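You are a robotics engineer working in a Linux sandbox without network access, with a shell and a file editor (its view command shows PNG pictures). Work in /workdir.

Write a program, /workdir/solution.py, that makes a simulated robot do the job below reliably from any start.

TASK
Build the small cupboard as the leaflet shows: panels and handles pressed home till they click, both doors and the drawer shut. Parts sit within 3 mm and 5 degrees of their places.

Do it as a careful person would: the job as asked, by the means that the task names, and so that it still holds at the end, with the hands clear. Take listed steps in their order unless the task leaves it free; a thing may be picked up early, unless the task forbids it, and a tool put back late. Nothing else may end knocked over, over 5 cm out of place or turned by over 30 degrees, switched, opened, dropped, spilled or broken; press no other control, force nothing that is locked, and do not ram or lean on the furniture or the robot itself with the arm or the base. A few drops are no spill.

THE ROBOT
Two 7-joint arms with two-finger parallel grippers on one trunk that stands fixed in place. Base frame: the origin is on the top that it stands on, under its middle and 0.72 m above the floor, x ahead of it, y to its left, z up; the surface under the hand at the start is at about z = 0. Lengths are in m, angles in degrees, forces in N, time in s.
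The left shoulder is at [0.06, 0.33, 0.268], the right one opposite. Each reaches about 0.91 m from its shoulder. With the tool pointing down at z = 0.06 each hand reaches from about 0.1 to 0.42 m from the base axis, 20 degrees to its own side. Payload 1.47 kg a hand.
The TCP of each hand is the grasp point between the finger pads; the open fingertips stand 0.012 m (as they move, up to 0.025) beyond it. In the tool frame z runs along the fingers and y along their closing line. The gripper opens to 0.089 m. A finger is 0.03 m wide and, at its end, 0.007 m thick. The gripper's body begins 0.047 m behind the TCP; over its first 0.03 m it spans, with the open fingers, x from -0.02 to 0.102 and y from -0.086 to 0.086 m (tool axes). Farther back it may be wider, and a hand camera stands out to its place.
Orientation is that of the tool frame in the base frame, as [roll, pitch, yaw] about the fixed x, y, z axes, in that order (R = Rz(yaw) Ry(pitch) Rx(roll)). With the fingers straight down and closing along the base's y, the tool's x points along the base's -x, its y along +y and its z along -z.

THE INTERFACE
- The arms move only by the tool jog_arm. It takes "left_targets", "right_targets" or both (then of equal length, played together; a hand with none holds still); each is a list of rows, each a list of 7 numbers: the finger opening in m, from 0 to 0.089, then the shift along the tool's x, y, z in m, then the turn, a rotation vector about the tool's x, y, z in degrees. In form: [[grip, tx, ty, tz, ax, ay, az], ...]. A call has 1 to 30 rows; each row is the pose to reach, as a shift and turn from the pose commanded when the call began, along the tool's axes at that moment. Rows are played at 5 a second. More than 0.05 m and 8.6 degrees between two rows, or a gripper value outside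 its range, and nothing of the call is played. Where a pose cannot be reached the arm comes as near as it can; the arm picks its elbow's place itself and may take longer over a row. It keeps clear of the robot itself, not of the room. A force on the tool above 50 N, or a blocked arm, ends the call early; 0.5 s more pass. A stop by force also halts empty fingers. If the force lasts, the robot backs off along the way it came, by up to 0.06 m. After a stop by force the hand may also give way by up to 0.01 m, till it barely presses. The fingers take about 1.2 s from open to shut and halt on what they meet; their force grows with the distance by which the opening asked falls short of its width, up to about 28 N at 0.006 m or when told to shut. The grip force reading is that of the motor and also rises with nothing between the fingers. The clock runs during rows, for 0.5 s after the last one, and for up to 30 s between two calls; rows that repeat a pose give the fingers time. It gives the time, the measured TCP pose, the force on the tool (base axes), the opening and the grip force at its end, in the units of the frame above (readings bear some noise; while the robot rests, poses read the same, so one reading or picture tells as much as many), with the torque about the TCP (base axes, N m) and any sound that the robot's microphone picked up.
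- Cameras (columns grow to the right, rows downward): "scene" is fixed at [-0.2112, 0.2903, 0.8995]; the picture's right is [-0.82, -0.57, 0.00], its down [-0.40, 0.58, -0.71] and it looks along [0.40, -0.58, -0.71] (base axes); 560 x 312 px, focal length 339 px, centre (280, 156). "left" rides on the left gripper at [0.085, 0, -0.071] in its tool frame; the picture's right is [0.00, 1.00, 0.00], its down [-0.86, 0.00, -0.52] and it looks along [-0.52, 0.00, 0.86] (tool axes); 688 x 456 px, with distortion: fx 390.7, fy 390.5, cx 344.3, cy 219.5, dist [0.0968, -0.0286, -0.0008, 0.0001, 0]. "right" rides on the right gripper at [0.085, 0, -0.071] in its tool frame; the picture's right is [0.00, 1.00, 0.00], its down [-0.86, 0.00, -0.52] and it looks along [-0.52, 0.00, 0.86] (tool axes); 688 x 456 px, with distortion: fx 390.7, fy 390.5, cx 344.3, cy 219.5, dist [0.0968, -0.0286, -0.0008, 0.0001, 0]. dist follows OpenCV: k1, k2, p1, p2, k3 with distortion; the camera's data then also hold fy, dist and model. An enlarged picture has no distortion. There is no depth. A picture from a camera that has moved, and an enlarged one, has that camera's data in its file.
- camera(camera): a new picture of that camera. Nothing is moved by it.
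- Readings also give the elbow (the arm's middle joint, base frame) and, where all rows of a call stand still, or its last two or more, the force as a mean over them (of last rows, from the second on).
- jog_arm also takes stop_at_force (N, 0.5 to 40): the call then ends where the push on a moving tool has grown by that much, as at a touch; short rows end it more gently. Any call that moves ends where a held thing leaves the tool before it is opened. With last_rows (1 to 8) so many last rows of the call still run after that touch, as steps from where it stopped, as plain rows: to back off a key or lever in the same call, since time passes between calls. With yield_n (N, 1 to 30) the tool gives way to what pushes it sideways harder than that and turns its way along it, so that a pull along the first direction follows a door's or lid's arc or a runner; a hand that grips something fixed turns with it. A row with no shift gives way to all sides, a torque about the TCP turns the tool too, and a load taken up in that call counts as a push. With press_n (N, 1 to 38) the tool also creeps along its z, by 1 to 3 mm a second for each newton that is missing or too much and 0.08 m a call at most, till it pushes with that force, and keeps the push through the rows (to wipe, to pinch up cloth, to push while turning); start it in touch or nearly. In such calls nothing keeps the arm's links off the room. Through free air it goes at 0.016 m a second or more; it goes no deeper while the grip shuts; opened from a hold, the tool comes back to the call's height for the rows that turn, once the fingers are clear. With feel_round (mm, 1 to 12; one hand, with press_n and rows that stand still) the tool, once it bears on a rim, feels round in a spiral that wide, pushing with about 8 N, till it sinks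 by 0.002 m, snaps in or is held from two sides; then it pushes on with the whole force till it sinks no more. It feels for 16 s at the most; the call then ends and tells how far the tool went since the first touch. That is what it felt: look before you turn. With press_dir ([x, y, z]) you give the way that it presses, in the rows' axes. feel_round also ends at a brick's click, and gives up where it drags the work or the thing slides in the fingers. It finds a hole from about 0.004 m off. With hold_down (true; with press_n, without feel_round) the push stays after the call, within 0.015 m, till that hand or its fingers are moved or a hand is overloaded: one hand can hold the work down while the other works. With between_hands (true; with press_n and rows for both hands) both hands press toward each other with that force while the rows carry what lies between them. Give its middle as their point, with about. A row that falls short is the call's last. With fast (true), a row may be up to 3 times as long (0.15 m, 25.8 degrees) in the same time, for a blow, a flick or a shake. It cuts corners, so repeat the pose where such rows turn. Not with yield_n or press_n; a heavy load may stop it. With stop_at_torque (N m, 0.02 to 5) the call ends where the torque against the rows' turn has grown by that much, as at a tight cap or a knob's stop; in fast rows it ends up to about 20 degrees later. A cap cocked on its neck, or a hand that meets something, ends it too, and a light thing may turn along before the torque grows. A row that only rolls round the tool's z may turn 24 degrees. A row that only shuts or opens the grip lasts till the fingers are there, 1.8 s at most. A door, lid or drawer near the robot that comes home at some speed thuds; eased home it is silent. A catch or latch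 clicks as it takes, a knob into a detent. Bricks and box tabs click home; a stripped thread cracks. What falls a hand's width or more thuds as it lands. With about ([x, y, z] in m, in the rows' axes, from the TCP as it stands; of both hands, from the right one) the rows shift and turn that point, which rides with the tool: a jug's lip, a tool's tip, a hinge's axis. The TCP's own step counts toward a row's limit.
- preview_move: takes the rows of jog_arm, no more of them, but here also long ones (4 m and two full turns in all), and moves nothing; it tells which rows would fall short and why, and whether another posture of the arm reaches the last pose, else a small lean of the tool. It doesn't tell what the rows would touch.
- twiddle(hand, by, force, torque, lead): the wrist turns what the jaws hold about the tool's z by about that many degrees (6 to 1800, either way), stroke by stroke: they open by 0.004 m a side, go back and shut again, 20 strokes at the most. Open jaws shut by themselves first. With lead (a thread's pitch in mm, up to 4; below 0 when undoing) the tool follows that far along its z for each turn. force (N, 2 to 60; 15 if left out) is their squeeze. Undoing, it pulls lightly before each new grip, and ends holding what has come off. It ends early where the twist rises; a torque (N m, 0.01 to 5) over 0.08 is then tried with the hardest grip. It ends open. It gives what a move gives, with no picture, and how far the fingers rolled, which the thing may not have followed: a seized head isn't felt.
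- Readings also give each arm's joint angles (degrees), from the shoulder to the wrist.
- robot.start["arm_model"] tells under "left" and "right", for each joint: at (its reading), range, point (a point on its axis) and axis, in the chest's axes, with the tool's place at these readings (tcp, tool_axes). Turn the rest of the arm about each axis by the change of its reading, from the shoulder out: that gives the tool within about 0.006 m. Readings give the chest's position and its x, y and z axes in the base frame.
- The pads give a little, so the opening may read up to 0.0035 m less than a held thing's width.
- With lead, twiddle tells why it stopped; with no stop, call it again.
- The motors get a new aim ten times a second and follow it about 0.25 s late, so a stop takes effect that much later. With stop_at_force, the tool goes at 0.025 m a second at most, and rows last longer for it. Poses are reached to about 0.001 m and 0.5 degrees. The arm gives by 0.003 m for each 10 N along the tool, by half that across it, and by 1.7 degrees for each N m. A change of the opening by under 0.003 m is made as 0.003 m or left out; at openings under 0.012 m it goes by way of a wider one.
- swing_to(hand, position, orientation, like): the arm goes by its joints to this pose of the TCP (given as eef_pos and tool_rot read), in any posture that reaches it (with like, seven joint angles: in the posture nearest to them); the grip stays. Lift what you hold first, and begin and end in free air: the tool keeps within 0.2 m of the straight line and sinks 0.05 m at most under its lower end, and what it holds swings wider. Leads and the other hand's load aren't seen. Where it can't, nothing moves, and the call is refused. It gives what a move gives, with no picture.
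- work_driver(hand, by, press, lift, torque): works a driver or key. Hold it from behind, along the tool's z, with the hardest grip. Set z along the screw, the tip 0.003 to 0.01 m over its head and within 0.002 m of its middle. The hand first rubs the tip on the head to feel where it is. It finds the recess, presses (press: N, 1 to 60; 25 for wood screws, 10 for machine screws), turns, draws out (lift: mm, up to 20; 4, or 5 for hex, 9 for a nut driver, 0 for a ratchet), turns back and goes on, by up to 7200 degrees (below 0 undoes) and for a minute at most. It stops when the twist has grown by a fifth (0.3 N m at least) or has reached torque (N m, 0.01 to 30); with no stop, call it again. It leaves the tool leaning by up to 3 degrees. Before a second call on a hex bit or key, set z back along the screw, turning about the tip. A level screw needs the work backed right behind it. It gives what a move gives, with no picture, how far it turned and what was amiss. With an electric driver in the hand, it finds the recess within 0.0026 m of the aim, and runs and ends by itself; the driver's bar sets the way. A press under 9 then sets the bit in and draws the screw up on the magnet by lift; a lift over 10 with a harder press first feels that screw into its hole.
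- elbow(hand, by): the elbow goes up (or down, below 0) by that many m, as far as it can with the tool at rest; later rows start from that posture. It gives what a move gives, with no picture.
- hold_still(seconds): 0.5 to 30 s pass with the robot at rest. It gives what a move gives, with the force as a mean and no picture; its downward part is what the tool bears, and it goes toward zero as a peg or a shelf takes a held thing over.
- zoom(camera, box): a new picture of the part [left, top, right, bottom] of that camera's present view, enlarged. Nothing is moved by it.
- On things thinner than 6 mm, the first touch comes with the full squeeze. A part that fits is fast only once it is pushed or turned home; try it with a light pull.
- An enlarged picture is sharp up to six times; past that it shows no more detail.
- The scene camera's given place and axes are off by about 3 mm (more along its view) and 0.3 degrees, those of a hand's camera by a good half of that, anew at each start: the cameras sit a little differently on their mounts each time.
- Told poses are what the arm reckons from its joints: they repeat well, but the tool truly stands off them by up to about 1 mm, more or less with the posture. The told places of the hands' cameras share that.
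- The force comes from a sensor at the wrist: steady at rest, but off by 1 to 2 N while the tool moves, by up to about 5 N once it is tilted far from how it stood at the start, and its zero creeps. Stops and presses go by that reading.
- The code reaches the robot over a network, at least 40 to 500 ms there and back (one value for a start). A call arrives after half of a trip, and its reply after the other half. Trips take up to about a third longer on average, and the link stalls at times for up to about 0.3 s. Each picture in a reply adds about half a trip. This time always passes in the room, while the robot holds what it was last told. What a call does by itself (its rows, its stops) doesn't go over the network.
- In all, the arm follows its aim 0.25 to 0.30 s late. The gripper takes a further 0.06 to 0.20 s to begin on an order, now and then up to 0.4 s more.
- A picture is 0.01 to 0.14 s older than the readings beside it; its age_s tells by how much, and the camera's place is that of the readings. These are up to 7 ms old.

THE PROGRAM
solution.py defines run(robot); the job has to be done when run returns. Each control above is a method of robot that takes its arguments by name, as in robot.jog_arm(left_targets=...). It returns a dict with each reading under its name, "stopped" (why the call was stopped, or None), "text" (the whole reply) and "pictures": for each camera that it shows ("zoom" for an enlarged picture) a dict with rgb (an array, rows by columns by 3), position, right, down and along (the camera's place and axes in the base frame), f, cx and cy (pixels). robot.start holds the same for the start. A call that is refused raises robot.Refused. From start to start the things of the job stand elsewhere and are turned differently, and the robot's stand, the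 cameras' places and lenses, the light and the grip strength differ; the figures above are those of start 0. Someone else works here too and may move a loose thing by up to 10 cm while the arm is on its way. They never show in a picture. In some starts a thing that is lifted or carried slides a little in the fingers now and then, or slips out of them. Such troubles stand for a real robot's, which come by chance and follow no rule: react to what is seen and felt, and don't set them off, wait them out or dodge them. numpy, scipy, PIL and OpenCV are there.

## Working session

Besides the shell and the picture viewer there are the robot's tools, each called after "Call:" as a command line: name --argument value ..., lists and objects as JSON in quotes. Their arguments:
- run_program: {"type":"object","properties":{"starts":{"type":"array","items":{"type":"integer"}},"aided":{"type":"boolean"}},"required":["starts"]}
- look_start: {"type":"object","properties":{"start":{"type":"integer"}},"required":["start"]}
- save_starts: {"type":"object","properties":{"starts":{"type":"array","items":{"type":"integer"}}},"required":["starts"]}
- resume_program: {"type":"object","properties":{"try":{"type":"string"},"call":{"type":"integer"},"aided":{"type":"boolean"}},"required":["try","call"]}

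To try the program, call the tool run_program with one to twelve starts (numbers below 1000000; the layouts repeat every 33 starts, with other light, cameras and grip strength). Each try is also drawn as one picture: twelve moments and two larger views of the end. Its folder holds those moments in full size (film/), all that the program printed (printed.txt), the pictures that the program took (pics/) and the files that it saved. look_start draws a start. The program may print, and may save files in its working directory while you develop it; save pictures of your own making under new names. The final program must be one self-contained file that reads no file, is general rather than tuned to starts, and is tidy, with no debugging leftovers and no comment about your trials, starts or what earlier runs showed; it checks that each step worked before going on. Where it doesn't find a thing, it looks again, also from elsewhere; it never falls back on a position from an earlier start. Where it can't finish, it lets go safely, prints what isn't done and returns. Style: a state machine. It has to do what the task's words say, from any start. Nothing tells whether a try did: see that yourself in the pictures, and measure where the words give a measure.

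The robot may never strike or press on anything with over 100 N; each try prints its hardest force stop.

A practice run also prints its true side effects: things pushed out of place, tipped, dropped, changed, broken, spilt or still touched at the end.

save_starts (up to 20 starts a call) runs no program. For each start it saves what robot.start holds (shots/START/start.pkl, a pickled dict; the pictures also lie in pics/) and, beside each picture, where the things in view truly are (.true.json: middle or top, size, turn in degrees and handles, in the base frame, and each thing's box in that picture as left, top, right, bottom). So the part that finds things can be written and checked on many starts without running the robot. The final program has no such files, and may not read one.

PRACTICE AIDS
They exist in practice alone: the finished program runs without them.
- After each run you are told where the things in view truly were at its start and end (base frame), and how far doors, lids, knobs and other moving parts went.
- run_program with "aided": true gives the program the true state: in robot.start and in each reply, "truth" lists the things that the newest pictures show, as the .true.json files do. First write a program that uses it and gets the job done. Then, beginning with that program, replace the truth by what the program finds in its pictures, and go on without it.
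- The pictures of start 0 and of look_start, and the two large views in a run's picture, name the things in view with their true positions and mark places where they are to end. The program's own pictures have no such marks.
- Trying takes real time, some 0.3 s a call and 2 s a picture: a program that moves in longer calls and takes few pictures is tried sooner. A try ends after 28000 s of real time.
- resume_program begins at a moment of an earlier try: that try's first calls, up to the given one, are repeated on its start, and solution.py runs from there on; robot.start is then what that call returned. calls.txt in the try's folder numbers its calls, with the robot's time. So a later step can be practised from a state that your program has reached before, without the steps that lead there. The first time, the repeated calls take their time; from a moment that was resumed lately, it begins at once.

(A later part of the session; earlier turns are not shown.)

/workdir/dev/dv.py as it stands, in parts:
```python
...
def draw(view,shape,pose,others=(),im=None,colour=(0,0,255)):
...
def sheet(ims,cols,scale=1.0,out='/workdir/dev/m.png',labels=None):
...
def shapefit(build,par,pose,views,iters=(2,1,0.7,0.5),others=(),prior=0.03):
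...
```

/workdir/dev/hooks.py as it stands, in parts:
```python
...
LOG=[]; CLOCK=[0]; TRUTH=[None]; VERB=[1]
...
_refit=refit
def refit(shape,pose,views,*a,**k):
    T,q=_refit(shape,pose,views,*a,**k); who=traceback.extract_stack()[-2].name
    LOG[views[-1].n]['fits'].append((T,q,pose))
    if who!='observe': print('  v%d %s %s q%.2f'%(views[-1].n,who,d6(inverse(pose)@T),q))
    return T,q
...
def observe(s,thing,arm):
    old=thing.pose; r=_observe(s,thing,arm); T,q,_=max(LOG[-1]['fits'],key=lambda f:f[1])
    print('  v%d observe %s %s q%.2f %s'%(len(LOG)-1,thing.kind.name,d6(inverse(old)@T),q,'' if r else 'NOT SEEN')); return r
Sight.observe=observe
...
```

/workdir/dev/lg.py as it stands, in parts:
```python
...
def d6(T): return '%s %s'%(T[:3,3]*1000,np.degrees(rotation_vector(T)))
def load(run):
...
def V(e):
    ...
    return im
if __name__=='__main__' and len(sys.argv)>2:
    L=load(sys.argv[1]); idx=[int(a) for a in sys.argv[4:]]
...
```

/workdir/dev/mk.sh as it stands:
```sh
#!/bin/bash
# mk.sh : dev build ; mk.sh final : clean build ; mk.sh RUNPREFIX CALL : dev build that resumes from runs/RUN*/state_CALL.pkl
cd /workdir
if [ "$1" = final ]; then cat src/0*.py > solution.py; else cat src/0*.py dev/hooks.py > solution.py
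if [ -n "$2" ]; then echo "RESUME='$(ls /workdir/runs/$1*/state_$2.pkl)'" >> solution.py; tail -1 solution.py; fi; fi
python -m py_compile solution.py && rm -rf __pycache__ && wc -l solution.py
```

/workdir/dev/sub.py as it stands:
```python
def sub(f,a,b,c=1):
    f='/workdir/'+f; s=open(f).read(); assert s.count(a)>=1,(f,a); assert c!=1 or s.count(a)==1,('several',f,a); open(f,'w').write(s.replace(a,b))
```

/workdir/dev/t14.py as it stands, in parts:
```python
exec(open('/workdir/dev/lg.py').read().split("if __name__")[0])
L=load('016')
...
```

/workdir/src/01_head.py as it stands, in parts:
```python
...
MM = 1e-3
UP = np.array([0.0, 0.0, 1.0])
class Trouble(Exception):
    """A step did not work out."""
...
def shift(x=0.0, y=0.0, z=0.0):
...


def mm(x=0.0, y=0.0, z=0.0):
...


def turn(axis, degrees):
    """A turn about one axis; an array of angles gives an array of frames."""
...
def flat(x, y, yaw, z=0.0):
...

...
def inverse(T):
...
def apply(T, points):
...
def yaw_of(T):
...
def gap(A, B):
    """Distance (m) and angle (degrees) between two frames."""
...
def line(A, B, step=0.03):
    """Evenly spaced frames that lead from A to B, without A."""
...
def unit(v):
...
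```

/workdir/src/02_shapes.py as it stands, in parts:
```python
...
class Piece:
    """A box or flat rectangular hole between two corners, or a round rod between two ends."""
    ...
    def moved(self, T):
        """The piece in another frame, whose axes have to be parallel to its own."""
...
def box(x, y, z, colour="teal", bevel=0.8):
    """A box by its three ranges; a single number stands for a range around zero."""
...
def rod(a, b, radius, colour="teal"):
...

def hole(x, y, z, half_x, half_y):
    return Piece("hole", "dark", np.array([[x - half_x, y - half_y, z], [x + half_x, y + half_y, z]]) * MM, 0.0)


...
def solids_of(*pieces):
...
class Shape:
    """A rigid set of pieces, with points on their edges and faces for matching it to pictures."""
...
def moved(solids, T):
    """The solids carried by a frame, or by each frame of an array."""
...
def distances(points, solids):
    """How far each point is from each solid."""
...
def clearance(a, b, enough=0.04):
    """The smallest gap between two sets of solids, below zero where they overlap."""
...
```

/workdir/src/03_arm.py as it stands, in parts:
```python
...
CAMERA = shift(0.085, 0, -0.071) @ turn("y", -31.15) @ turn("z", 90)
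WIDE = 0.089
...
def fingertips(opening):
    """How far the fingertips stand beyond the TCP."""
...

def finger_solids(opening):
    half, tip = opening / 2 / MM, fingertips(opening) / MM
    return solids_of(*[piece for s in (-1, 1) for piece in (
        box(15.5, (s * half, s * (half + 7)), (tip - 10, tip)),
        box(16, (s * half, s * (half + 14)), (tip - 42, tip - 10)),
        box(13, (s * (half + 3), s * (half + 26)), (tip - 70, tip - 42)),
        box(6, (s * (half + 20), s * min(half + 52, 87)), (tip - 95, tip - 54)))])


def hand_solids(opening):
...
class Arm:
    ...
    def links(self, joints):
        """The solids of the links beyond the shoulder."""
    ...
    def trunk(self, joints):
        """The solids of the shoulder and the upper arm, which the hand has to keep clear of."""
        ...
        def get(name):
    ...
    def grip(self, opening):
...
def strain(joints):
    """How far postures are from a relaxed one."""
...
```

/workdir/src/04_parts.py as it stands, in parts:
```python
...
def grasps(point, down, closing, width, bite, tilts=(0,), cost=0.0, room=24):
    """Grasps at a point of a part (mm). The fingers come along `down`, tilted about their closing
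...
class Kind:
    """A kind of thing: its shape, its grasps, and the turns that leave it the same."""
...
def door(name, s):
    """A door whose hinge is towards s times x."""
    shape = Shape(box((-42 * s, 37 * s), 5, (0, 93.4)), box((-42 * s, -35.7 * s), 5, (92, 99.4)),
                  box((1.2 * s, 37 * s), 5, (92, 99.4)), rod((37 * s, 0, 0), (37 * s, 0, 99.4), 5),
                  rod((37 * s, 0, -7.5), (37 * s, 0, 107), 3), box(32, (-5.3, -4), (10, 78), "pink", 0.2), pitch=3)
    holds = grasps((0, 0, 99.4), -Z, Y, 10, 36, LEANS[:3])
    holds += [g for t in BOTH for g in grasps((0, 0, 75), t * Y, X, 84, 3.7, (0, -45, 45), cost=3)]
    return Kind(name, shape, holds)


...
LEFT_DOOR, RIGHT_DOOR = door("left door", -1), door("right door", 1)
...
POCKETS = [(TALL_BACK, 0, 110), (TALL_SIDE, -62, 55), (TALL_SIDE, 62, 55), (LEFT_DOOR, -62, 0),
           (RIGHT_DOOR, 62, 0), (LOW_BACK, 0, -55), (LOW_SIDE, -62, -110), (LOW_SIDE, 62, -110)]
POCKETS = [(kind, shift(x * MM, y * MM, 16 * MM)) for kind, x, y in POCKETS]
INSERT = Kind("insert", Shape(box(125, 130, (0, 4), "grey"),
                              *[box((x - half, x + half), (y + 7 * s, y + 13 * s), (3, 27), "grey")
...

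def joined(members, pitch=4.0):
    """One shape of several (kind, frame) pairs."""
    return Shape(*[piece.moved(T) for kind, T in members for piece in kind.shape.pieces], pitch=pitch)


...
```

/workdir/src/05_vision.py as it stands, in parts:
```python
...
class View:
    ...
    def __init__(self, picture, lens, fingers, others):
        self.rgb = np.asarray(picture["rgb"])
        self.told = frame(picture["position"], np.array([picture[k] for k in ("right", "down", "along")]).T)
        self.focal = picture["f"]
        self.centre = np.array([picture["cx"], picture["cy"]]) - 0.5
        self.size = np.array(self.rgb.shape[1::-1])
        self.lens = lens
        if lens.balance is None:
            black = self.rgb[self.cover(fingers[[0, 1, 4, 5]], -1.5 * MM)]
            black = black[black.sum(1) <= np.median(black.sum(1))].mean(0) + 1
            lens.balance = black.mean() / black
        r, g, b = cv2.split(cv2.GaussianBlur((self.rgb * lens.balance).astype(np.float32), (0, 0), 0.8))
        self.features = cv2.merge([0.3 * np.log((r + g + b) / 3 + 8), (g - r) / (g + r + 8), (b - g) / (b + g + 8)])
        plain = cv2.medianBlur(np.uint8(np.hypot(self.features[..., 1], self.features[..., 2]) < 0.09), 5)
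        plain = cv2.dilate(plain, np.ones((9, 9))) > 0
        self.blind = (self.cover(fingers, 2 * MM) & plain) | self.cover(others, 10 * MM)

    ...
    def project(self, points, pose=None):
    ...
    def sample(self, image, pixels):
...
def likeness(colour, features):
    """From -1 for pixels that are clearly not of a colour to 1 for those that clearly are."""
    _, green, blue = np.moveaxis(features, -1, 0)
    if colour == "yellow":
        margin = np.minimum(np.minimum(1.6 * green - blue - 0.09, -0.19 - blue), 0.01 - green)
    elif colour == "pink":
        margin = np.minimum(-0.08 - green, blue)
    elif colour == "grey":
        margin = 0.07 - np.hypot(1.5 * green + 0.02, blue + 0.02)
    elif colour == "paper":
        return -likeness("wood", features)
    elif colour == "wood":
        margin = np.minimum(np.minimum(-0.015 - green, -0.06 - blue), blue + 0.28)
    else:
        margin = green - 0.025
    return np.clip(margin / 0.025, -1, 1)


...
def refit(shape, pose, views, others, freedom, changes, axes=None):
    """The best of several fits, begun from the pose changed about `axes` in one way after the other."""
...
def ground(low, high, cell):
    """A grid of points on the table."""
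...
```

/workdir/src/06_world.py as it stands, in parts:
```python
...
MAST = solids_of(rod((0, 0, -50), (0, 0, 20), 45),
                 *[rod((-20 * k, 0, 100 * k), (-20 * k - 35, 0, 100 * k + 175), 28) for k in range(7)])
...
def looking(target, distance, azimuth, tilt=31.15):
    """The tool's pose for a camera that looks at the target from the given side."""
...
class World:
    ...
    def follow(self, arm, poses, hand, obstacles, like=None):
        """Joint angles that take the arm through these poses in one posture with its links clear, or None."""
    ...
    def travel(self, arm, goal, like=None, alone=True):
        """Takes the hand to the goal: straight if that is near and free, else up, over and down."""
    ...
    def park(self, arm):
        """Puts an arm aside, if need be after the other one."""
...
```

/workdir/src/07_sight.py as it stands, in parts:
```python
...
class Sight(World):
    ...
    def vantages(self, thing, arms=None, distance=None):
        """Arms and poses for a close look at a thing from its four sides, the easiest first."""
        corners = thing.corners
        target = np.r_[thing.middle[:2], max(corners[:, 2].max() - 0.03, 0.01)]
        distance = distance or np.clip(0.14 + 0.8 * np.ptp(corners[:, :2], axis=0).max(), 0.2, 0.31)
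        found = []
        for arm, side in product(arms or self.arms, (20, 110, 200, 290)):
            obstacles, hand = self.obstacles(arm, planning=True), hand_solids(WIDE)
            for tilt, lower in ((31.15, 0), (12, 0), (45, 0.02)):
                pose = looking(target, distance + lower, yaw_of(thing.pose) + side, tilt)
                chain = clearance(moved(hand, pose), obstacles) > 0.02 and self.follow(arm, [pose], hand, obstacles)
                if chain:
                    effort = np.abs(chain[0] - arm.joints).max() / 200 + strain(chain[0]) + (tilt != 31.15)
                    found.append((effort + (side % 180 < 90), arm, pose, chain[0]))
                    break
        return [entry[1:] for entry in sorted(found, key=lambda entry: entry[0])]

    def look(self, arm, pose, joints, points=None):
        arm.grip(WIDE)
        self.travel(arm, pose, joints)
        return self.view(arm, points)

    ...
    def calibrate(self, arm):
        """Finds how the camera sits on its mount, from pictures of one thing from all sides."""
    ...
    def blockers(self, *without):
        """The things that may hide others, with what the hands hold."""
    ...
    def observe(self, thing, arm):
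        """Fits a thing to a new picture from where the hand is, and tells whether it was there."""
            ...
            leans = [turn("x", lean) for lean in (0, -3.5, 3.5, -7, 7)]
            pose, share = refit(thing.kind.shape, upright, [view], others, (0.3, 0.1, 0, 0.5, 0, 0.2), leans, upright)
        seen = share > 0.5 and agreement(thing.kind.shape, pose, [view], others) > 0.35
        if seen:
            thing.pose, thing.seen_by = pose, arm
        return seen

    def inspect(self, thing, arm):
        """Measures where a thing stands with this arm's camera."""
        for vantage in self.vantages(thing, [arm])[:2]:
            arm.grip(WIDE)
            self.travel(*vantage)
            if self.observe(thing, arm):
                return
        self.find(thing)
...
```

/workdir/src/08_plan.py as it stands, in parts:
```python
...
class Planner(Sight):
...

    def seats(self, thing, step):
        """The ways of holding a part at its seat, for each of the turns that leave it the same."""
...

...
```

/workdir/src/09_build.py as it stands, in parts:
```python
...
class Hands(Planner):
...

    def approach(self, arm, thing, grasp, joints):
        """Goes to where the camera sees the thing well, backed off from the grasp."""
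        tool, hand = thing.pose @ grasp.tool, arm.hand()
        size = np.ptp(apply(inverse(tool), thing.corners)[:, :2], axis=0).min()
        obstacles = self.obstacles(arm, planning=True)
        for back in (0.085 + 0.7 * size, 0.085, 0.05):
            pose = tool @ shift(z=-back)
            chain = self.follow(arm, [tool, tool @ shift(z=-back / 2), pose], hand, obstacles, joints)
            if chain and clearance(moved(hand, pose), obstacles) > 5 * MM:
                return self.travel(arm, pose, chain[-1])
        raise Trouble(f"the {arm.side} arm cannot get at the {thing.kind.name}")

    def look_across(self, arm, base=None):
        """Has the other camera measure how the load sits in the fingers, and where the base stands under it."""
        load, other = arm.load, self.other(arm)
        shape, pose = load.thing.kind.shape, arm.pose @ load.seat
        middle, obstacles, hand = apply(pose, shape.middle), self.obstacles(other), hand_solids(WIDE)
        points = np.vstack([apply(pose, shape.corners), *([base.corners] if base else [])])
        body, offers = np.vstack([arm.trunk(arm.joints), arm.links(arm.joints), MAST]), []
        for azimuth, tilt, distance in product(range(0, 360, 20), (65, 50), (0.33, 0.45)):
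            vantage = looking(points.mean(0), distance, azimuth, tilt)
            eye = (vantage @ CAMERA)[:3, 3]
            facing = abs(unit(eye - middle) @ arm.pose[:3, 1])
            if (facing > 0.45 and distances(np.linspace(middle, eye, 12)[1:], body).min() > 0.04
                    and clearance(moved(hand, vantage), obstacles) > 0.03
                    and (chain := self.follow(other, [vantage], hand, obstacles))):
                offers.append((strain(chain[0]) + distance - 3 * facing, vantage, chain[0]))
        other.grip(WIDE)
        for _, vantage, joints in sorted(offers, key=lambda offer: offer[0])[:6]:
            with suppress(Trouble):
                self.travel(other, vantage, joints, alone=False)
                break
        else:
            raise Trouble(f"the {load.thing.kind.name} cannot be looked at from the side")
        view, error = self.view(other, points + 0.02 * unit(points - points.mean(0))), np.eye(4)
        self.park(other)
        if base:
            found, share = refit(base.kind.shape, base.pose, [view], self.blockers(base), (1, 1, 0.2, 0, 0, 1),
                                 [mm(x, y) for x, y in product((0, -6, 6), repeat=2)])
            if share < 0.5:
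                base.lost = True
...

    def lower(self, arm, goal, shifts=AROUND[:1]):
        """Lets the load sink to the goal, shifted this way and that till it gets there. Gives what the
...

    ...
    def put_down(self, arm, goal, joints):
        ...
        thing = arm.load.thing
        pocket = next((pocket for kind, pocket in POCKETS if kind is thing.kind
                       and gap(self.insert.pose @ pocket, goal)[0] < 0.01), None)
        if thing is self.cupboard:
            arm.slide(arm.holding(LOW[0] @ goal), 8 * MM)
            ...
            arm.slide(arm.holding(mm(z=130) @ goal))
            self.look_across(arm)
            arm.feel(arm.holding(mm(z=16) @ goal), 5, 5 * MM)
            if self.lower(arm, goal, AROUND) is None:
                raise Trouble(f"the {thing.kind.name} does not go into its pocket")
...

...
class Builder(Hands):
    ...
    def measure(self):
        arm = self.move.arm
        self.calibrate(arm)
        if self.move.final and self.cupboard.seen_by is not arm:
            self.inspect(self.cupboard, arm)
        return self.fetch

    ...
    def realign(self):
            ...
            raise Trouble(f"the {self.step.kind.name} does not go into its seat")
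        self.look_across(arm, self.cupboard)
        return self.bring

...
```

View /workdir/dev/m.png

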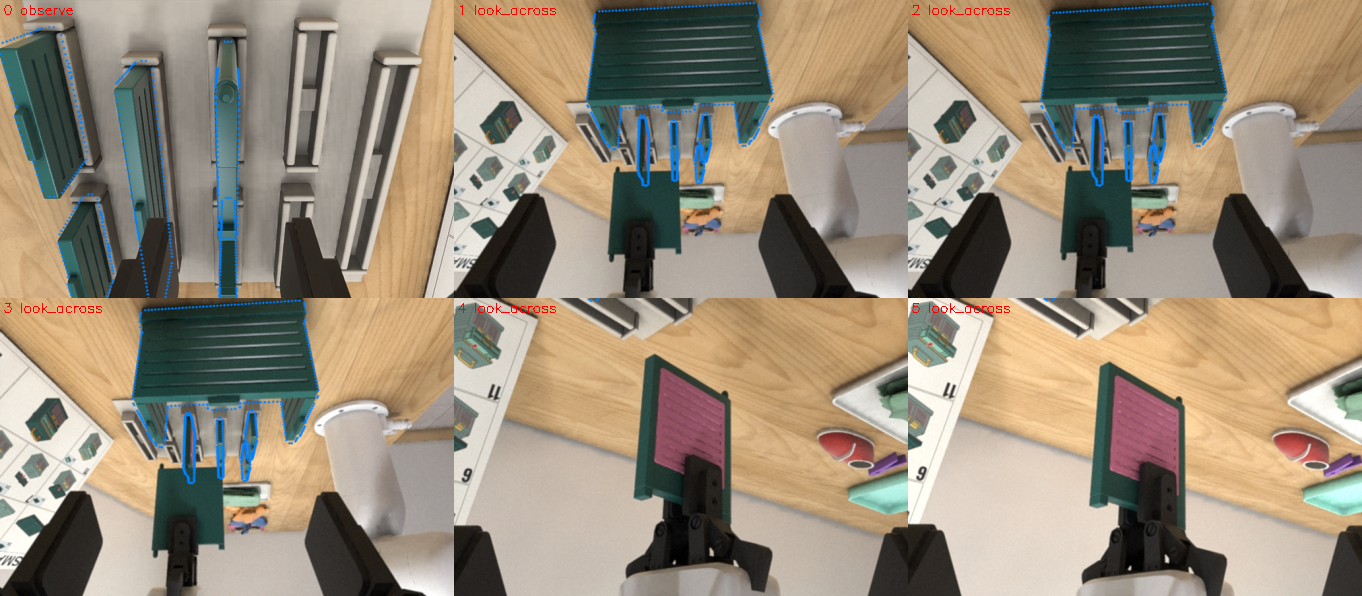

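```bash
cd /workdir; cat > dev/t15.py <<'E'
exec(open('/workdir/dev/lg.py').read().split("if __name__")[0])
L=load('017')
P=flat(.364,.334,-97)
def rectify(v,P,z,x0,x1,y0,y1,s=5):
    g=ground((x0*MM,y0*MM),(x1*MM,y1*MM),MM/s)+z*MM*UP
    im=v.sample(v.rgb,v.project(apply(P,g)))[::-1,:,::-1].copy()
    for x in range(x0,x1+1):
        if x%10==0: cv2.line(im,((x-x0)*s,0),((x-x0)*s,8),(0,0,255)); cv2.putText(im,str(x),((x-x0)*s-8,20),0,.35,(0,0,255))
    for y in range(y0,y1+1):
        if y%5==0: cv2.line(im,(0,(y1-y)*s),(8,(y1-y)*s),(0,0,255)); cv2.putText(im,str(y),(10,(y1-y)*s+4),0,.35,(0,0,255))
    return im
if __name__=='__main__':
    sheet([rectify(V(L[i]),P,27,-130,130,30,130) for i in (27,32)],1)
E
python dev/t15.py
```

```text
(no output)
```

View /workdir/dev/m.png

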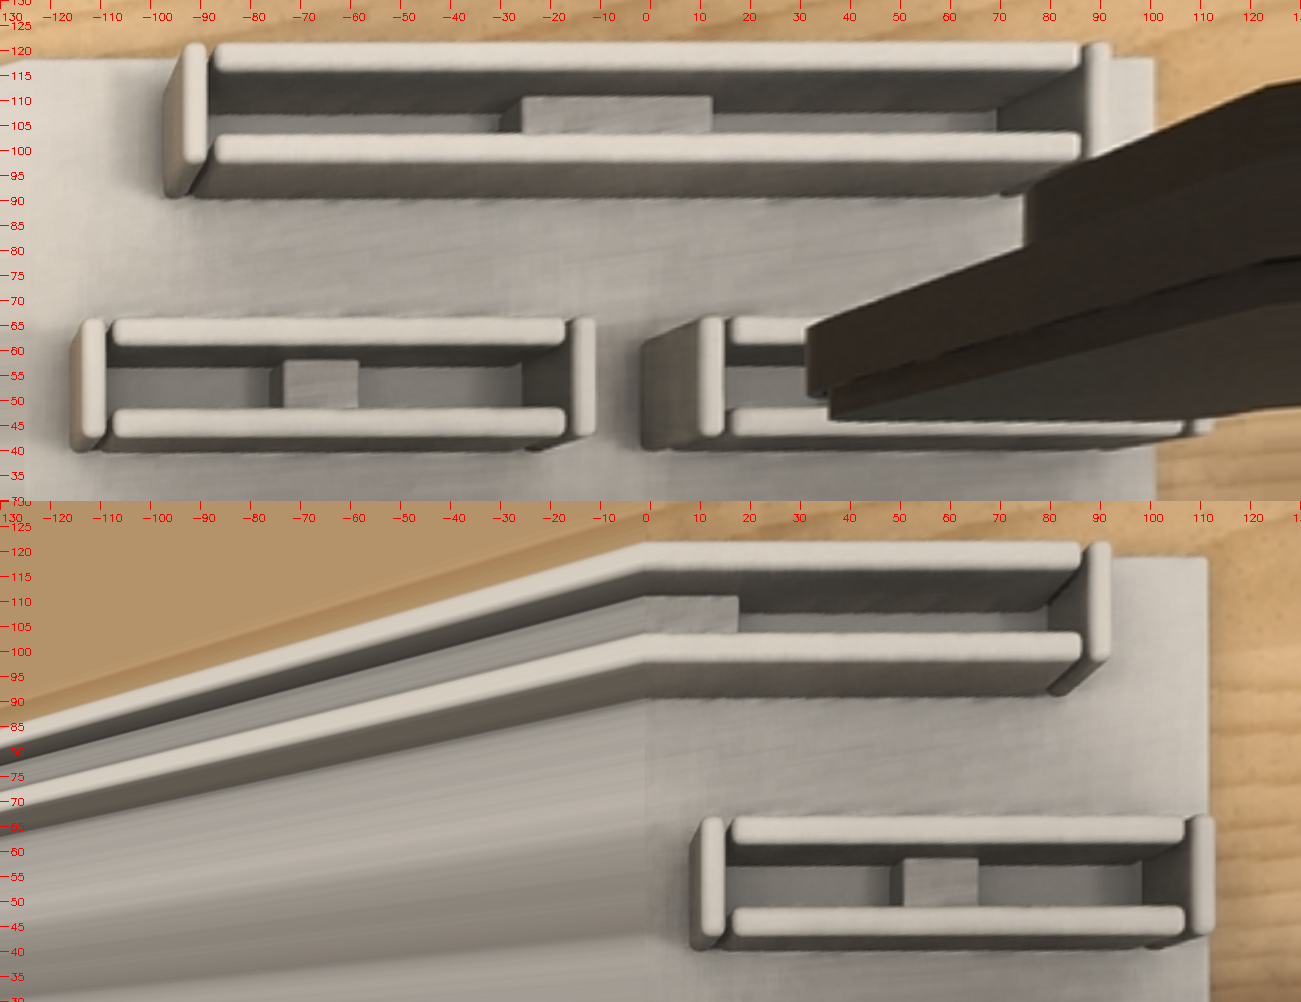

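```bash
cd /workdir; cat > dev/t16.py <<'E'
exec(open('/workdir/dev/lg.py').read().split("if __name__")[0])
L=load('019')
ims=[]
for i,b in ((4,(270,190,470,390)),(3,(230,280,350,400))):
    im=V(L[i]).rgb[b[1]:b[3],b[0]:b[2],::-1]; im=np.uint8(255*(im/255.)**.5); ims.append(cv2.resize(im,(600,600),interpolation=cv2.INTER_CUBIC))
sheet(ims,2)
E
python dev/t16.py; ls runs/013_start7/pics | head -30; cat dev/x9.py | head -30
```

```text
000_left.json
000_left.png
000_right.json
000_right.png
000_scene.json
000_scene.png
008_zoom.json
008_zoom.png
010_zoom.json
010_zoom.png
013_zoom.json
013_zoom.png
018_zoom.json
018_zoom.png
019_left.json
019_left.png
def run(robot):
    L,R=Arm(robot,'left'),Arm(robot,'right')
    log=[]
    mv(R,[0.3,-0.4,0.35],down(180)); mv(L,[0.35,0.3,0.35],down(180))
    for tag,yaw in (('front',270),('side',180)):
        mv(R,[0.35,-0.15,0.25],down(yaw))
        Rl=down(-90,58.85)
        p=np.array([0.35,0.5,0.37])-Rl@CAM_P
        mv(L,p,Rl); print(J(L))
        for g in ((0.089,0.035,0.01) if tag=='front' else (0.01,)):
            R.go(R.p,g=g,hold=6)
            log.append((tag,g,tool(R),robot.zoom(camera='left',box=[170,105,520,335])['pictures']['zoom']))
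    log.append(('all',0,tool(R),robot.camera(camera='left')['pictures']['left']))
    print(J(R))
    pickle.dump(log,open('grip.pkl','wb'))
```

View /workdir/dev/m.png

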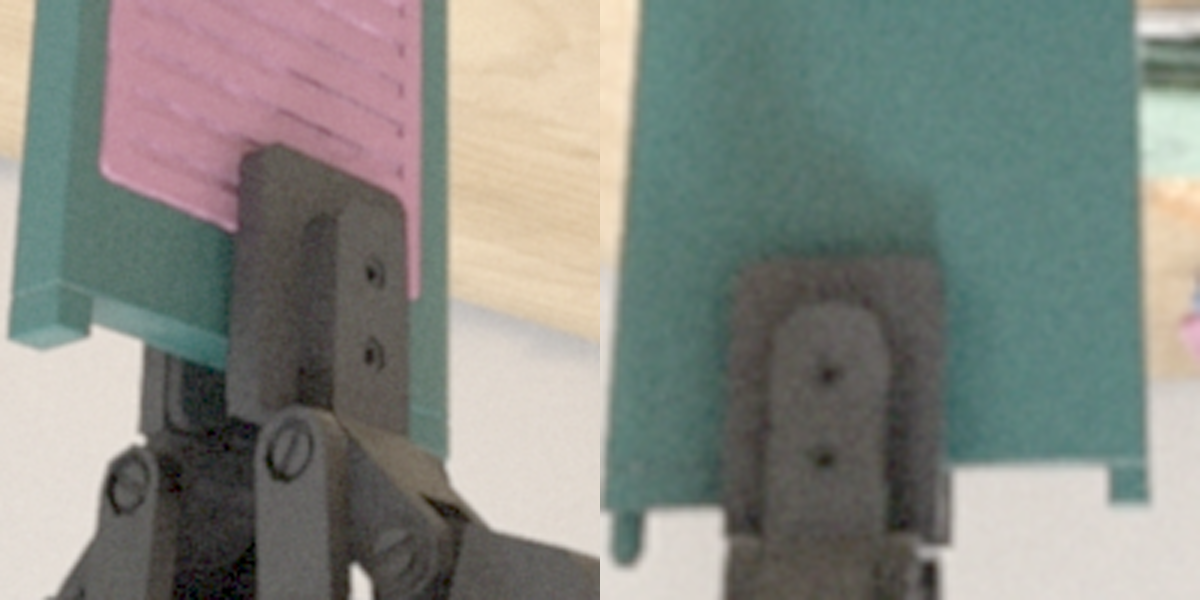

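```bash
cd /workdir; python - <<'E'
exec(open('/workdir/dev/sub.py').read())
sub('src/03_arm.py','''def finger_solids(opening):
    half, tip = opening / 2 / MM, fingertips(opening) / MM
    return solids_of(*[piece for s in (-1, 1) for piece in (
        box(15.5, (s * half, s * (half + 7)), (tip - 10, tip)),
        box(16, (s * half, s * (half + 14)), (tip - 42, tip - 10)),
        box(13, (s * (half + 3), s * (half + 26)), (tip - 70, tip - 42)),
        box(6, (s * (half + 20), s * min(half + 52, 87)), (tip - 95, tip - 54)))])
''','''def finger_pieces(opening):
    """The two fingers' plates and ribs, and then their links."""
    half, tip = opening / 2 / MM, fingertips(opening) / MM
    parts = ((16, 0, 7, 42, 0), (8.5, 0, 14, 42, 8), (13, 3, 26, 70, 42), (6, 20, min(52, 87 - half), 95, 54))
    return [box(x, (s * (half + inner), s * (half + outer)), (tip - back, tip - front), "black")
            for x, inner, outer, back, front in parts for s in (-1, 1)]


def finger_solids(opening):
    return solids_of(*finger_pieces(opening))
''')
sub('src/05_vision.py','fingers[[0, 1, 4, 5]]','fingers[:4]')
sub('src/05_vision.py','''    elif colour == "paper":''','''    elif colour == "black":
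        margin = 0.1 - np.hypot(green, blue)
    elif colour == "paper":''')
sub('src/02_shapes.py','''def hole(x, y, z, half_x, half_y):
    return Piece("hole", "dark",''','''def hole(x, y, z, half_x, half_y, colour="dark"):
    return Piece("hole", colour,''')
E
cat > dev/t16.py <<'E'
exec(open('/workdir/dev/lg.py').read().split("if __name__")[0])
L=load('019'); ims=[]
from layouts import truth
for i in (1,2,3,4,5):
    e=L[i]; v=V(e); v.blind[:]=False
    t=[t for t in e['truth'] if 'left small' in t['name']][0]
    door=flat(*t['centre'][:2],t['yaw'],t['centre'][2]-.04975)
    g=LEFT_DOOR.grasps[0]; hand=door@g.tool
    P=finger_pieces(.0099); F=Shape(*P[:4],pitch=1.5); links=Shape(*P[4:])
    H,q=refit(F,hand,[v],[(links,hand),(LEFT_DOOR.shape,door)],(.3,.3,.3,0,0,0),[mm(0,0,z) for z in (0,3,-3)])
    D,q2=refit(LEFT_DOOR.shape,H@inverse(g.tool),[v],[(Shape(*P),H)],(1,0,1,0,1,0),[np.eye(4)],H@mm(z=12))
    print(i,d6(inverse(hand)@H),'%.2f'%q,d6(inverse(H)@D@g.tool),'%.2f'%q2)
    im=cv2.resize(v.rgb[:,:,::-1],None,fx=3,fy=3,interpolation=cv2.INTER_CUBIC); v.focal*=3; v.centre=v.centre*3+1
    draw(v,F,H,[(links,H),(LEFT_DOOR.shape,D)],im=im); draw(v,LEFT_DOOR.shape,D,[(Shape(*P),H)],im=im,colour=(0,255,255))
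    c=np.int32(v.project(apply(D,[0,0,.06]))); ims.append(im[max(0,c[1]-350):c[1]+350,c[0]-300:c[0]+300])
sheet(ims[2:4],2)
E
python dev/t16.py
```

```text
1 [ 5.79 -2.82 -2.54] [0. 0. 0.] 0.48 [-4.64 -0.    5.13] [0.   0.32 0.  ] 0.41
2 [ 5.96 -5.75  4.92] [0. 0. 0.] 0.63 [-5.18 -0.   -0.32] [-0.   -0.05 -0.  ] 0.51
3 [-1.13  0.46  2.65] [0. 0. 0.] 0.51 [ 2.91  0.   -1.54] [-0.    0.05 -0.  ] 0.52
4 [3.81 2.59 2.67] [0. 0. 0.] 0.84 [-1.7   0.    3.38] [ 0.    0.71 -0.  ] 0.47
5 [4.82 2.77 3.34] [0. 0. 0.] 0.82 [-1.84  0.    3.04] [-0.   -0.15 -0.  ] 0.48
```

View /workdir/dev/m.png

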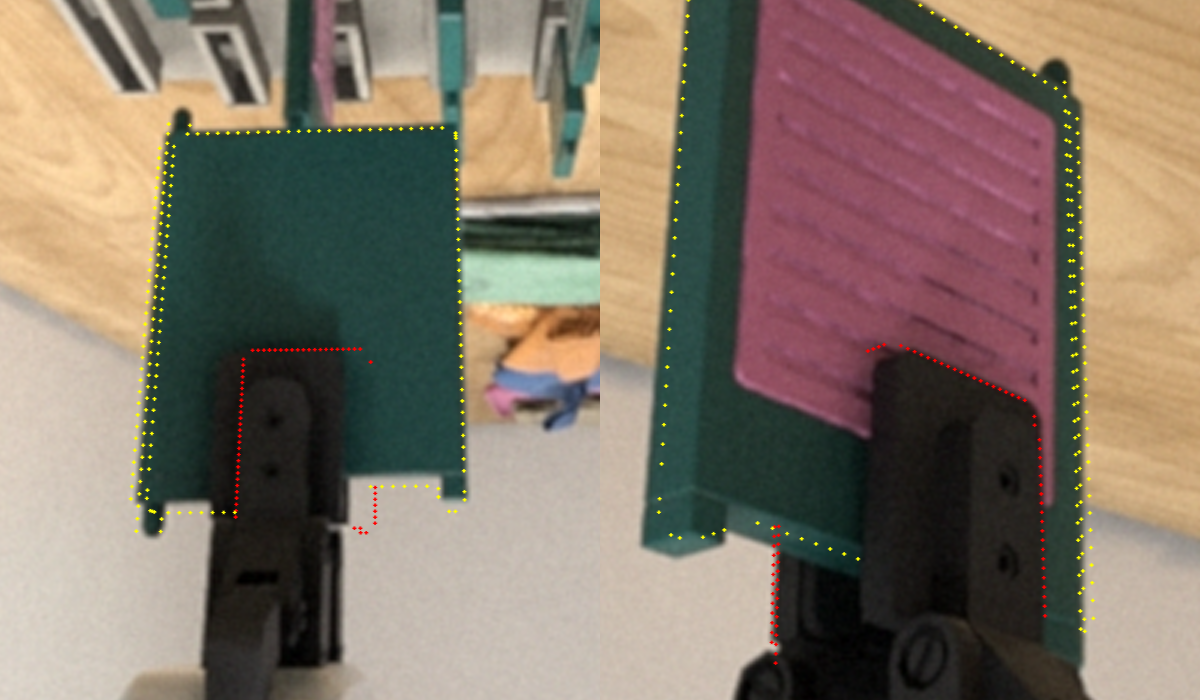

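```bash
cd /workdir; python - <<'E'
exec(open('/workdir/dev/sub.py').read())
sub('src/04_parts.py','''box((1.2 * s, 37 * s), 5, (92, 99.4)), rod((37 * s, 0, 0), (37 * s, 0, 99.4), 5),
                  rod((37 * s, 0, -7.5), (37 * s, 0, 107), 3), box(32, (-5.3, -4), (10, 78), "pink", 0.2), pitch=3)''',
'''box((1.2 * s, 37 * s), 5, (92, 99.4)), box((32 * s, 42 * s), 5, (0, 99.4), bevel=4.9),
                  rod((37 * s, 0, -7.5), (37 * s, 0, 1), 3), rod((37 * s, 0, 98), (37 * s, 0, 107), 3),
                  box(32, (-5.3, -4), (10, 78), "pink", 0.2), pitch=3)''')
sub('src/05_vision.py','''    elif colour == "black":
        margin = 0.1 - np.hypot(green, blue)
''','')
sub('src/03_arm.py',', "black")',')')
E
cat > dev/t16.py <<'E'
exec(open('/workdir/dev/lg.py').read().split("if __name__")[0])
L=load('017'); ims=[]
vs=[V(L[i]) for i in (0,1,12,17,22,27,32,31,26)]
for v in vs: v.lens.mount[:]=L[27]['lens'][0]
def build(px,py,pz,top,w,g,t):
    P=[box(px,py,(0,pz),'grey')]
    for kind,pocket in POCKETS:
        x,y=pocket[:2,3]/MM; half=kind.shape.bounds[1,0]/MM
        P+=[box((x-half-g-t,x+half+g+t),(y-w-t,y+w+t),(3,top),'grey',1.2),hole(x,y,top,half+g,w,'grey')]
    return Shape(*P,pitch=6)
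P=flat(.364,.334,-97)
others=[(k.shape,P@p) for k,p in POCKETS[3:]]
use=[vs[i] for i in (5,6,7,8)]
sh,T=shapefit(build,dict(px=125,py=130,pz=4,top=28,w=6.5,g=1.5,t=5),P,use,(5,3,2,1,.7),others)
sheet([draw(v,sh,T,others) for v in use],2,.9)
E
python dev/t16.py
```

```text
{'px': 122.38, 'py': 128.28, 'pz': 9.2, 'top': 26.27, 'w': 6.42, 'g': 1.27, 't': 6.17} | pose 364.14 334.02 0.00 yaw -96.77 tilt 0.00 | mad 0.15 in 0.87
```

View /workdir/dev/m.png

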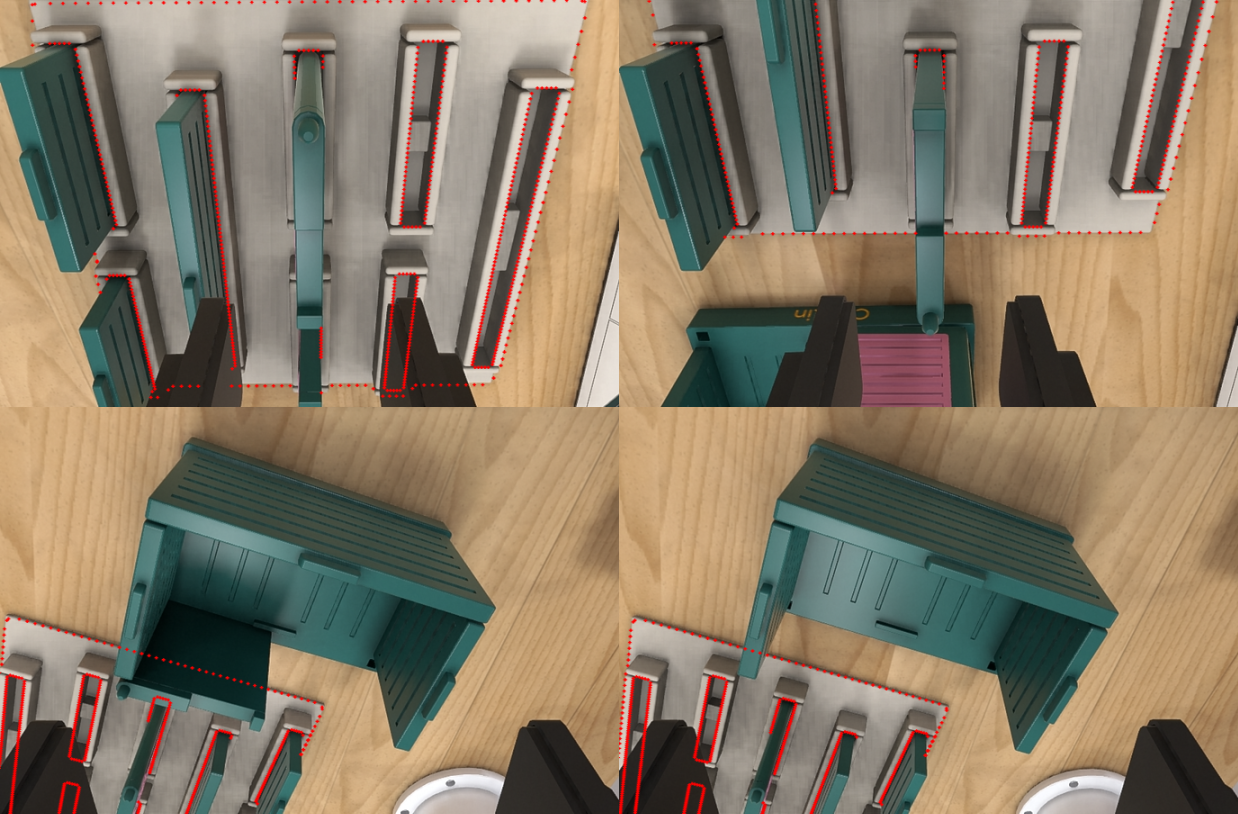

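```bash
cd /workdir; python - <<'E'
exec(open('/workdir/dev/sub.py').read())
s=open('/workdir/src/04_parts.py').read()
a=s.index('INSERT = Kind('); b=s.index('def joined')
s=s[:a]+'''INSERT = Kind("insert", Shape(box(122.8, 128.6, (0, 8), "grey"), *[
    piece.moved(shift(*pocket[:2, 3])) for kind, pocket in POCKETS for half in [kind.shape.bounds[1, 0] / MM]
    for piece in (box(half + 6.5, 12, (7, 26.4), "grey"), hole(0, 0, 26.4, half + 1.3, 6.4, "grey"))], pitch=8))


'''+s[b:]
s=s.replace("shift(x * MM, y * MM, 16 * MM)","mm(x, y, 16)")
open('/workdir/src/04_parts.py','w').write(s)
sub('src/07_sight.py','''        if seen:
            thing.pose, thing.seen_by = pose, arm
        return seen
''','''        if seen:
            self.note(thing, pose, arm)
        return seen

    def note(self, thing, pose, arm=None):
        """Takes a new pose for a thing, and for what stands in its pockets."""
        for other in self.things:
            if thing is self.insert and other.pocket is not None:
                other.pose = pose @ inverse(thing.pose) @ other.pose
        thing.pose, thing.seen_by, thing.lost = pose, arm, False
''')
sub('src/07_sight.py','''            arm.grip(WIDE)
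            self.travel(*vantage)
            if''','''            self.go_looking(*vantage)
            if''')
sub('src/07_sight.py','''    def look(self, arm, pose, joints, points=None):
        arm.grip(WIDE)
        self.travel(arm, pose, joints)
''','''    def go_looking(self, arm, pose, joints):
        if not arm.load:
            arm.grip(WIDE)
        self.travel(arm, pose, joints)

    def look(self, arm, pose, joints, points=None):
        self.go_looking(arm, pose, joints)
''')
sub('src/07_sight.py','''            obstacles, hand = self.obstacles(arm, planning=True), hand_solids(WIDE)
''','''            obstacles, hand = self.obstacles(arm, planning=True), arm.hand() if arm.load else hand_solids(WIDE)
''')
sub('src/07_sight.py','''(0.3, 0.1, 0, 0.5, 0, 0.2), leans''','''(0.2, 0.1, 0, 0.5, 0, 0.15), leans''')
s=open('/workdir/src/09_build.py').read()
a=s.index('    def approach('); b=s.index('    def lower(')
s=s[:a]+'''    def approach(self, arm, thing, grasp, joints):
        """Goes to where the camera sees the thing well: backed off from the grasp, and beside a thin thing."""
        tool, hand = thing.pose @ grasp.tool, arm.hand()
        size = np.ptp(apply(inverse(tool), thing.corners)[:, :2], axis=0)
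        obstacles = self.obstacles(arm, planning=True)
        aside = np.sign(self.insert.pose[:3, 1] @ tool[:3, 1]) * 0.06 * (size[1] < 0.025 < size[0] / 2)
        for back, side in product((0.085 + 0.7 * size.min(), 0.085, 0.05), (-aside, aside, 0)):
            pose = tool @ shift(0, side, -back)
            chain = self.follow(arm, [tool, tool @ shift(z=-back / 2), pose], hand, obstacles, joints)
            if chain and clearance(moved(hand, pose), obstacles) > 5 * MM:
                return self.travel(arm, pose, chain[-1])
        raise Trouble(f"the {arm.side} arm cannot get at the {thing.kind.name}")

    def look_across(self, arm):
        """Has the other camera measure how far the load has slid between the fingers."""
        load, other = arm.load, self.other(arm)
        shape, pose = load.thing.kind.shape, arm.pose @ load.seat
        middle, obstacles, hand = apply(pose, shape.middle), self.obstacles(other), hand_solids(WIDE)
        body, offers = np.vstack([arm.trunk(arm.joints), arm.links(arm.joints), MAST]), []
        for azimuth, tilt, distance in product(range(0, 360, 15), (70, 55), (0.27, 0.36, 0.48)):
            vantage = looking(middle, distance, azimuth, tilt)
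            eye = (vantage @ CAMERA)[:3, 3]
            facing = abs(unit(eye - middle) @ arm.pose[:3, 1])
            if (facing > 0.45 and distances(np.linspace(middle, eye, 12)[1:], body).min() > 0.04
                    and clearance(moved(hand, vantage), obstacles) > 0.03
                    and (chain := self.follow(other, [vantage], hand, obstacles))):
                offers.append((strain(chain[0]) + distance - 4 * facing, vantage, chain[0]))
        other.grip(WIDE)
        for _, vantage, joints in sorted(offers, key=lambda offer: offer[0])[:6]:
            with suppress(Trouble):
                self.travel(other, vantage, joints, alone=False)
                break
        else:
            raise Trouble(f"the {load.thing.kind.name} cannot be looked at from the side")
        corners = apply(pose, shape.corners)
        view = self.view(other, corners + 0.02 * unit(corners - middle))
        self.park(other)
        others = self.blockers(load.thing) + [(Shape(*finger_pieces(arm.width)), arm.pose)]
        slides = [mm(x, 0, z) @ turn("y", angle) for angle, x, z in product((0, -7, 7, -15, 15), (0, -7, 7), (0, 6, 12))]
        found, share = refit(shape, pose, [view], others, (1, 0.05, 1, 0, 1, 0), slides, arm.pose @ mm(z=12))
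        if share < 0.55:
            raise Trouble(f"the {load.thing.kind.name} is not to be made out in the fingers")
        seat = inverse(arm.pose) @ found
        load.seat = shift(y=(load.seat - seat)[1, 3]) @ seat

'''+s[b:]
open('/workdir/src/09_build.py','w').write(s)
sub('src/09_build.py','''        self.look_across(arm, self.cupboard)
        return self.bring''','''        self.look_across(arm)
        self.inspect(self.cupboard, arm)
        return self.bring''')
sub('src/09_build.py','''        arm = self.move.arm
        self.calibrate(arm)
        if self.move.final and self.cupboard.seen_by is not arm:
            self.inspect(self.cupboard, arm)
        return self.fetch''','''        """Has the hand that is to carry the part measure where it comes from and where it goes."""
        move = self.move
        for arm in (self.other(move.arm), move.arm):
            self.calibrate(arm)
        racked = move.thing.pocket is not None or self.pocket_at(move.thing.kind, move.goal) is not None
        for base, needed in ((self.insert, racked), (self.cupboard, move.final)):
            if needed and base.seen_by is not move.arm:
                self.inspect(base, move.arm)
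                return self.choose
        return self.fetch''')
sub('src/09_build.py','''        pocket = next((pocket for kind, pocket in POCKETS if kind is thing.kind
                       and gap(self.insert.pose @ pocket, goal)[0] < 0.01), None)
''','''        pocket = self.pocket_at(thing.kind, goal)
''')
sub('src/08_plan.py','''    def seats(self''','''    def pocket_at(self, kind, pose):
        """The pocket in which a part stands at this pose, or None."""
        return next((pocket for own, pocket in POCKETS
                     if own is kind and gap(self.insert.pose @ pocket, pose)[0] < 0.01), None)

    def seats(self''')
sub('dev/hooks.py','''    T,q=_refit(shape,pose,views,*a,**k); who=traceback.extract_stack()[-2].name
''','''    T,q=_refit(shape,pose,views,*a,**k); who=traceback.extract_stack()[-2].name
''')
sub('dev/hooks.py','''    print('  v%d observe %s %s q%.2f %s'%(len(LOG)-1,thing.kind.name,d6(inverse(old)@T),q,'' if r else 'NOT SEEN')); return r''',
'''    key={'cupboard':'plinth','plinth':'plinth','left door':'pink','right door':'pink','tall side':'tall side','door handle':'door handle'}.get(thing.kind.name,thing.kind.name)
    c=apply(T,[0,0,0] if thing is s.cupboard else thing.kind.shape.middle); tt=min([t for t in TRUTH[0] or [] if key in t['name']],key=lambda t:np.linalg.norm(c-t['centre']),default=None)
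    err='' if tt is None else 'err %s %.1f'%((T[:3,:3].T@(c-tt['centre']))[:2]*1000,(yaw_of(T)-tt['yaw']+45)%90-45)
    print('  v%d %s observe %s %s q%.2f %s %s'%(len(LOG)-1,arm.side[0],thing.kind.name,d6(inverse(old)@T),q,err,'' if r else 'NOT SEEN')); return r''')
E
dev/mk.sh 017 119
```

```text
RESUME='/workdir/runs/017_start40/state_119.pkl'
1885 solution.py
```

Call:
resume_program --try "017_start40" --call 119 --aided true

```text
start 40: the program ran to its end; ended at 1136 s after 427 calls; force stops 0; side effects: none; picture: runs/020_start40/film.png
truly, at the start (base frame, m): small cupboard plinth middle [0.279, 0.104, 0.014], turned 173.0 degrees; left small pink door middle [0.371, 0.396, 0.065], turned -97.0 degrees; right small pink door middle [0.357, 0.273, 0.065], turned -97.0 degrees; small drawer middle [0.586, -0.331, 0.027], turned 84.0 degrees; tall back panel middle [0.473, 0.322, 0.066], turned -97.0 degrees; tall side panel middle [0.426, 0.39, 0.066], turned 173.0 degrees; tall side panel middle [0.411, 0.266, 0.066], turned 173.0 degrees; door handle middle [0.467, -0.264, 0.009], turned -69.0 degrees; door handle middle [0.371, -0.429, 0.009], turned -155.0 degrees; small cupboard shelf middle [0.174, -0.118, 0.015], turned 175.0 degrees; low back panel middle [0.309, 0.341, 0.044], turned -97.0 degrees; low side panel middle [0.262, 0.409, 0.044], turned 173.0 degrees; low side panel middle [0.247, 0.286, 0.044], turned 173.0 degrees; small cupboard top middle [0.392, -0.09, 0.016], turned -15.0 degrees; carrying handle middle [0.197, -0.338, 0.008], turned 115.0 degrees; packing insert middle [0.364, 0.334, 0.014], turned -97.0 degrees
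truly, at the end (base frame, m): small cupboard plinth middle [0.277, 0.102, 0.014], turned 172.0 degrees; left small pink door middle [0.326, 0.149, 0.071], turned 172.0 degrees; right small pink door middle [0.241, 0.16, 0.071], turned 172.0 degrees; small drawer middle [0.586, -0.331, 0.027], turned 84.0 degrees; tall back panel middle [0.27, 0.051, 0.072], turned 172.0 degrees; tall side panel middle [0.195, 0.113, 0.072], turned -8.0 degrees; tall side panel middle [0.358, 0.092, 0.072], turned 172.0 degrees; door handle middle [0.31, 0.159, 0.112], turned 172.0 degrees; door handle middle [0.259, 0.166, 0.112], turned 172.0 degrees; small cupboard shelf middle [0.277, 0.102, 0.137], turned 172.0 degrees; low back panel middle [0.27, 0.051, 0.171], turned 172.0 degrees; low side panel middle [0.195, 0.113, 0.171], turned -8.0 degrees; low side panel middle [0.358, 0.092, 0.171], turned 173.0 degrees; small cupboard top middle [0.391, -0.09, 0.016], turned -15.0 degrees; carrying handle middle [0.197, -0.338, 0.008], turned 115.0 degrees
-1.4 171. ] y1 t0
#407 t755 PLAN top left g3 cost 0.2 final True q [ 52  27   0 113   0  39  37] -> [  46  -31    0  143    0   67 -141]
  v32 l observe top [4.  0.9 0. ] [0. 0. 0.] q1.00 err [ 0.3 -0.9] 0.2 
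   #421 l lower z243.3 F[-0.3  0.6 -1.4] w22.1 row 7: F 
   height 4.1
   height 4.1
  v33 look_across [ 0.8  0.7 -0.5] [-0. -0. -0.] q0.99
  v34 l observe cupboard [0. 0. 0.] [0. 0. 0.] q0.00 err [0.8 0.3] 0.0 NOT SEEN
  v35 l observe cupboard [0. 0. 0.] [0. 0. 0.] q0.00 err [0.8 0.3] 0.0 NOT SEEN
  v37 cand 0.30 cupboa 313,121,-61t81 | 0.26 cupboa 300,9,-136t81 | 0.24 cupboa 174,124,45t81 | 0.22 cupboa 337,2,156t90 | 0.20 cupboa 157,80,159t90
  v39 cand 0.48 cupboa 160,124,170t90 | 0.48 cupboa 355,92,170t90 | 0.45 cupboa 95,167,80t81 | 0.42 cupboa 164,75,173t81 | 0.22 cupboa 161,124,-13t90
  v40 cand 
  v41 cand 
  v42 cand 
  v47 cand 0.34 cupboa 258,-22,176t81 | 0.33 cupboa 353,75,-98t81 | 0.31 cupboa 167,97,86t81 | 0.24 cupboa 445,545,-180t90 | 0.02 cupboa 458,551,2t90
  v52 cand 0.33 cupboa 208,43,133t81 | 0.32 cupboa 193,146,74t81 | 0.29 cupboa 375,99,-105t81 | 0.23 cupboa 320,565,-89t90 | 0.18 cupboa 371,150,-157t90
Trouble: the cupboard is not to be found.
   #488 l put_down z57.1 F[ 0.2 -0.2 -0.8] w22.1  
   #489 l put_down z40.2 F[-0.1 -0.1  1.3] w22.1 row 11: F 
  v54 cand 0.45 cupboa 270,-25,177t81 | 0.43 cupboa 289,163,-8t81 | 0.35 cupboa 204,79,88t81 | 0.34 cupboa 275,91,174 | 0.05 cupboa 361,23,-20t90
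  v55 cand 0.44 cupboa 375,76,-2t90 | 0.44 cupboa 196,111,-13t90 | 0.42 cupboa 385,59,-99t81 | 0.41 cupboa 195,82,87t81
  v57 cand 0.64 cupboa 354,90,171t90 | 0.62 cupboa 162,123,171t90 | 0.39 cupboa 232,109,172t90 | 0.34 cupboa 160,121,-11t90 | 0.33 cupboa 426,78,171t90
  v58 cand 0.24 cupboa 359,129,-70t81 | 0.23 cupboa 164,126,158t90 | 0.22 cupboa 174,99,91t81 | 0.22 cupboa 354,60,165t90
  v59 cand 0.30 cupboa 197,156,65t81 | 0.29 cupboa 343,195,-36t81 | 0.25 cupboa 167,126,158t90 | 0.20 cupboa 351,53,162t90
  v64 cand 0.36 cupboa 258,-29,176t81 | 0.34 cupboa 166,97,85t81 | 0.32 cupboa 363,80,-92t81 | 0.20 cupboa 200,75,-154t90 | 0.18 cupboa 371,124,-175t90
  v69 cand 0.35 cupboa 364,89,173t90 | 0.30 cupboa 177,105,89t81 | 0.30 cupboa 204,45,135t81 | 0.26 cupboa 202,168,46t81 | 0.16 cupboa 184,109,176t90
Trouble: the cupboard is not to be found.
   REFUSED swing_to it found no way there; nothing moved
Trouble: the right arm cannot move as asked (it found no way there; nothing moved).
END calls 545 clock 1136 real 1565 cpu 188 views 70
```

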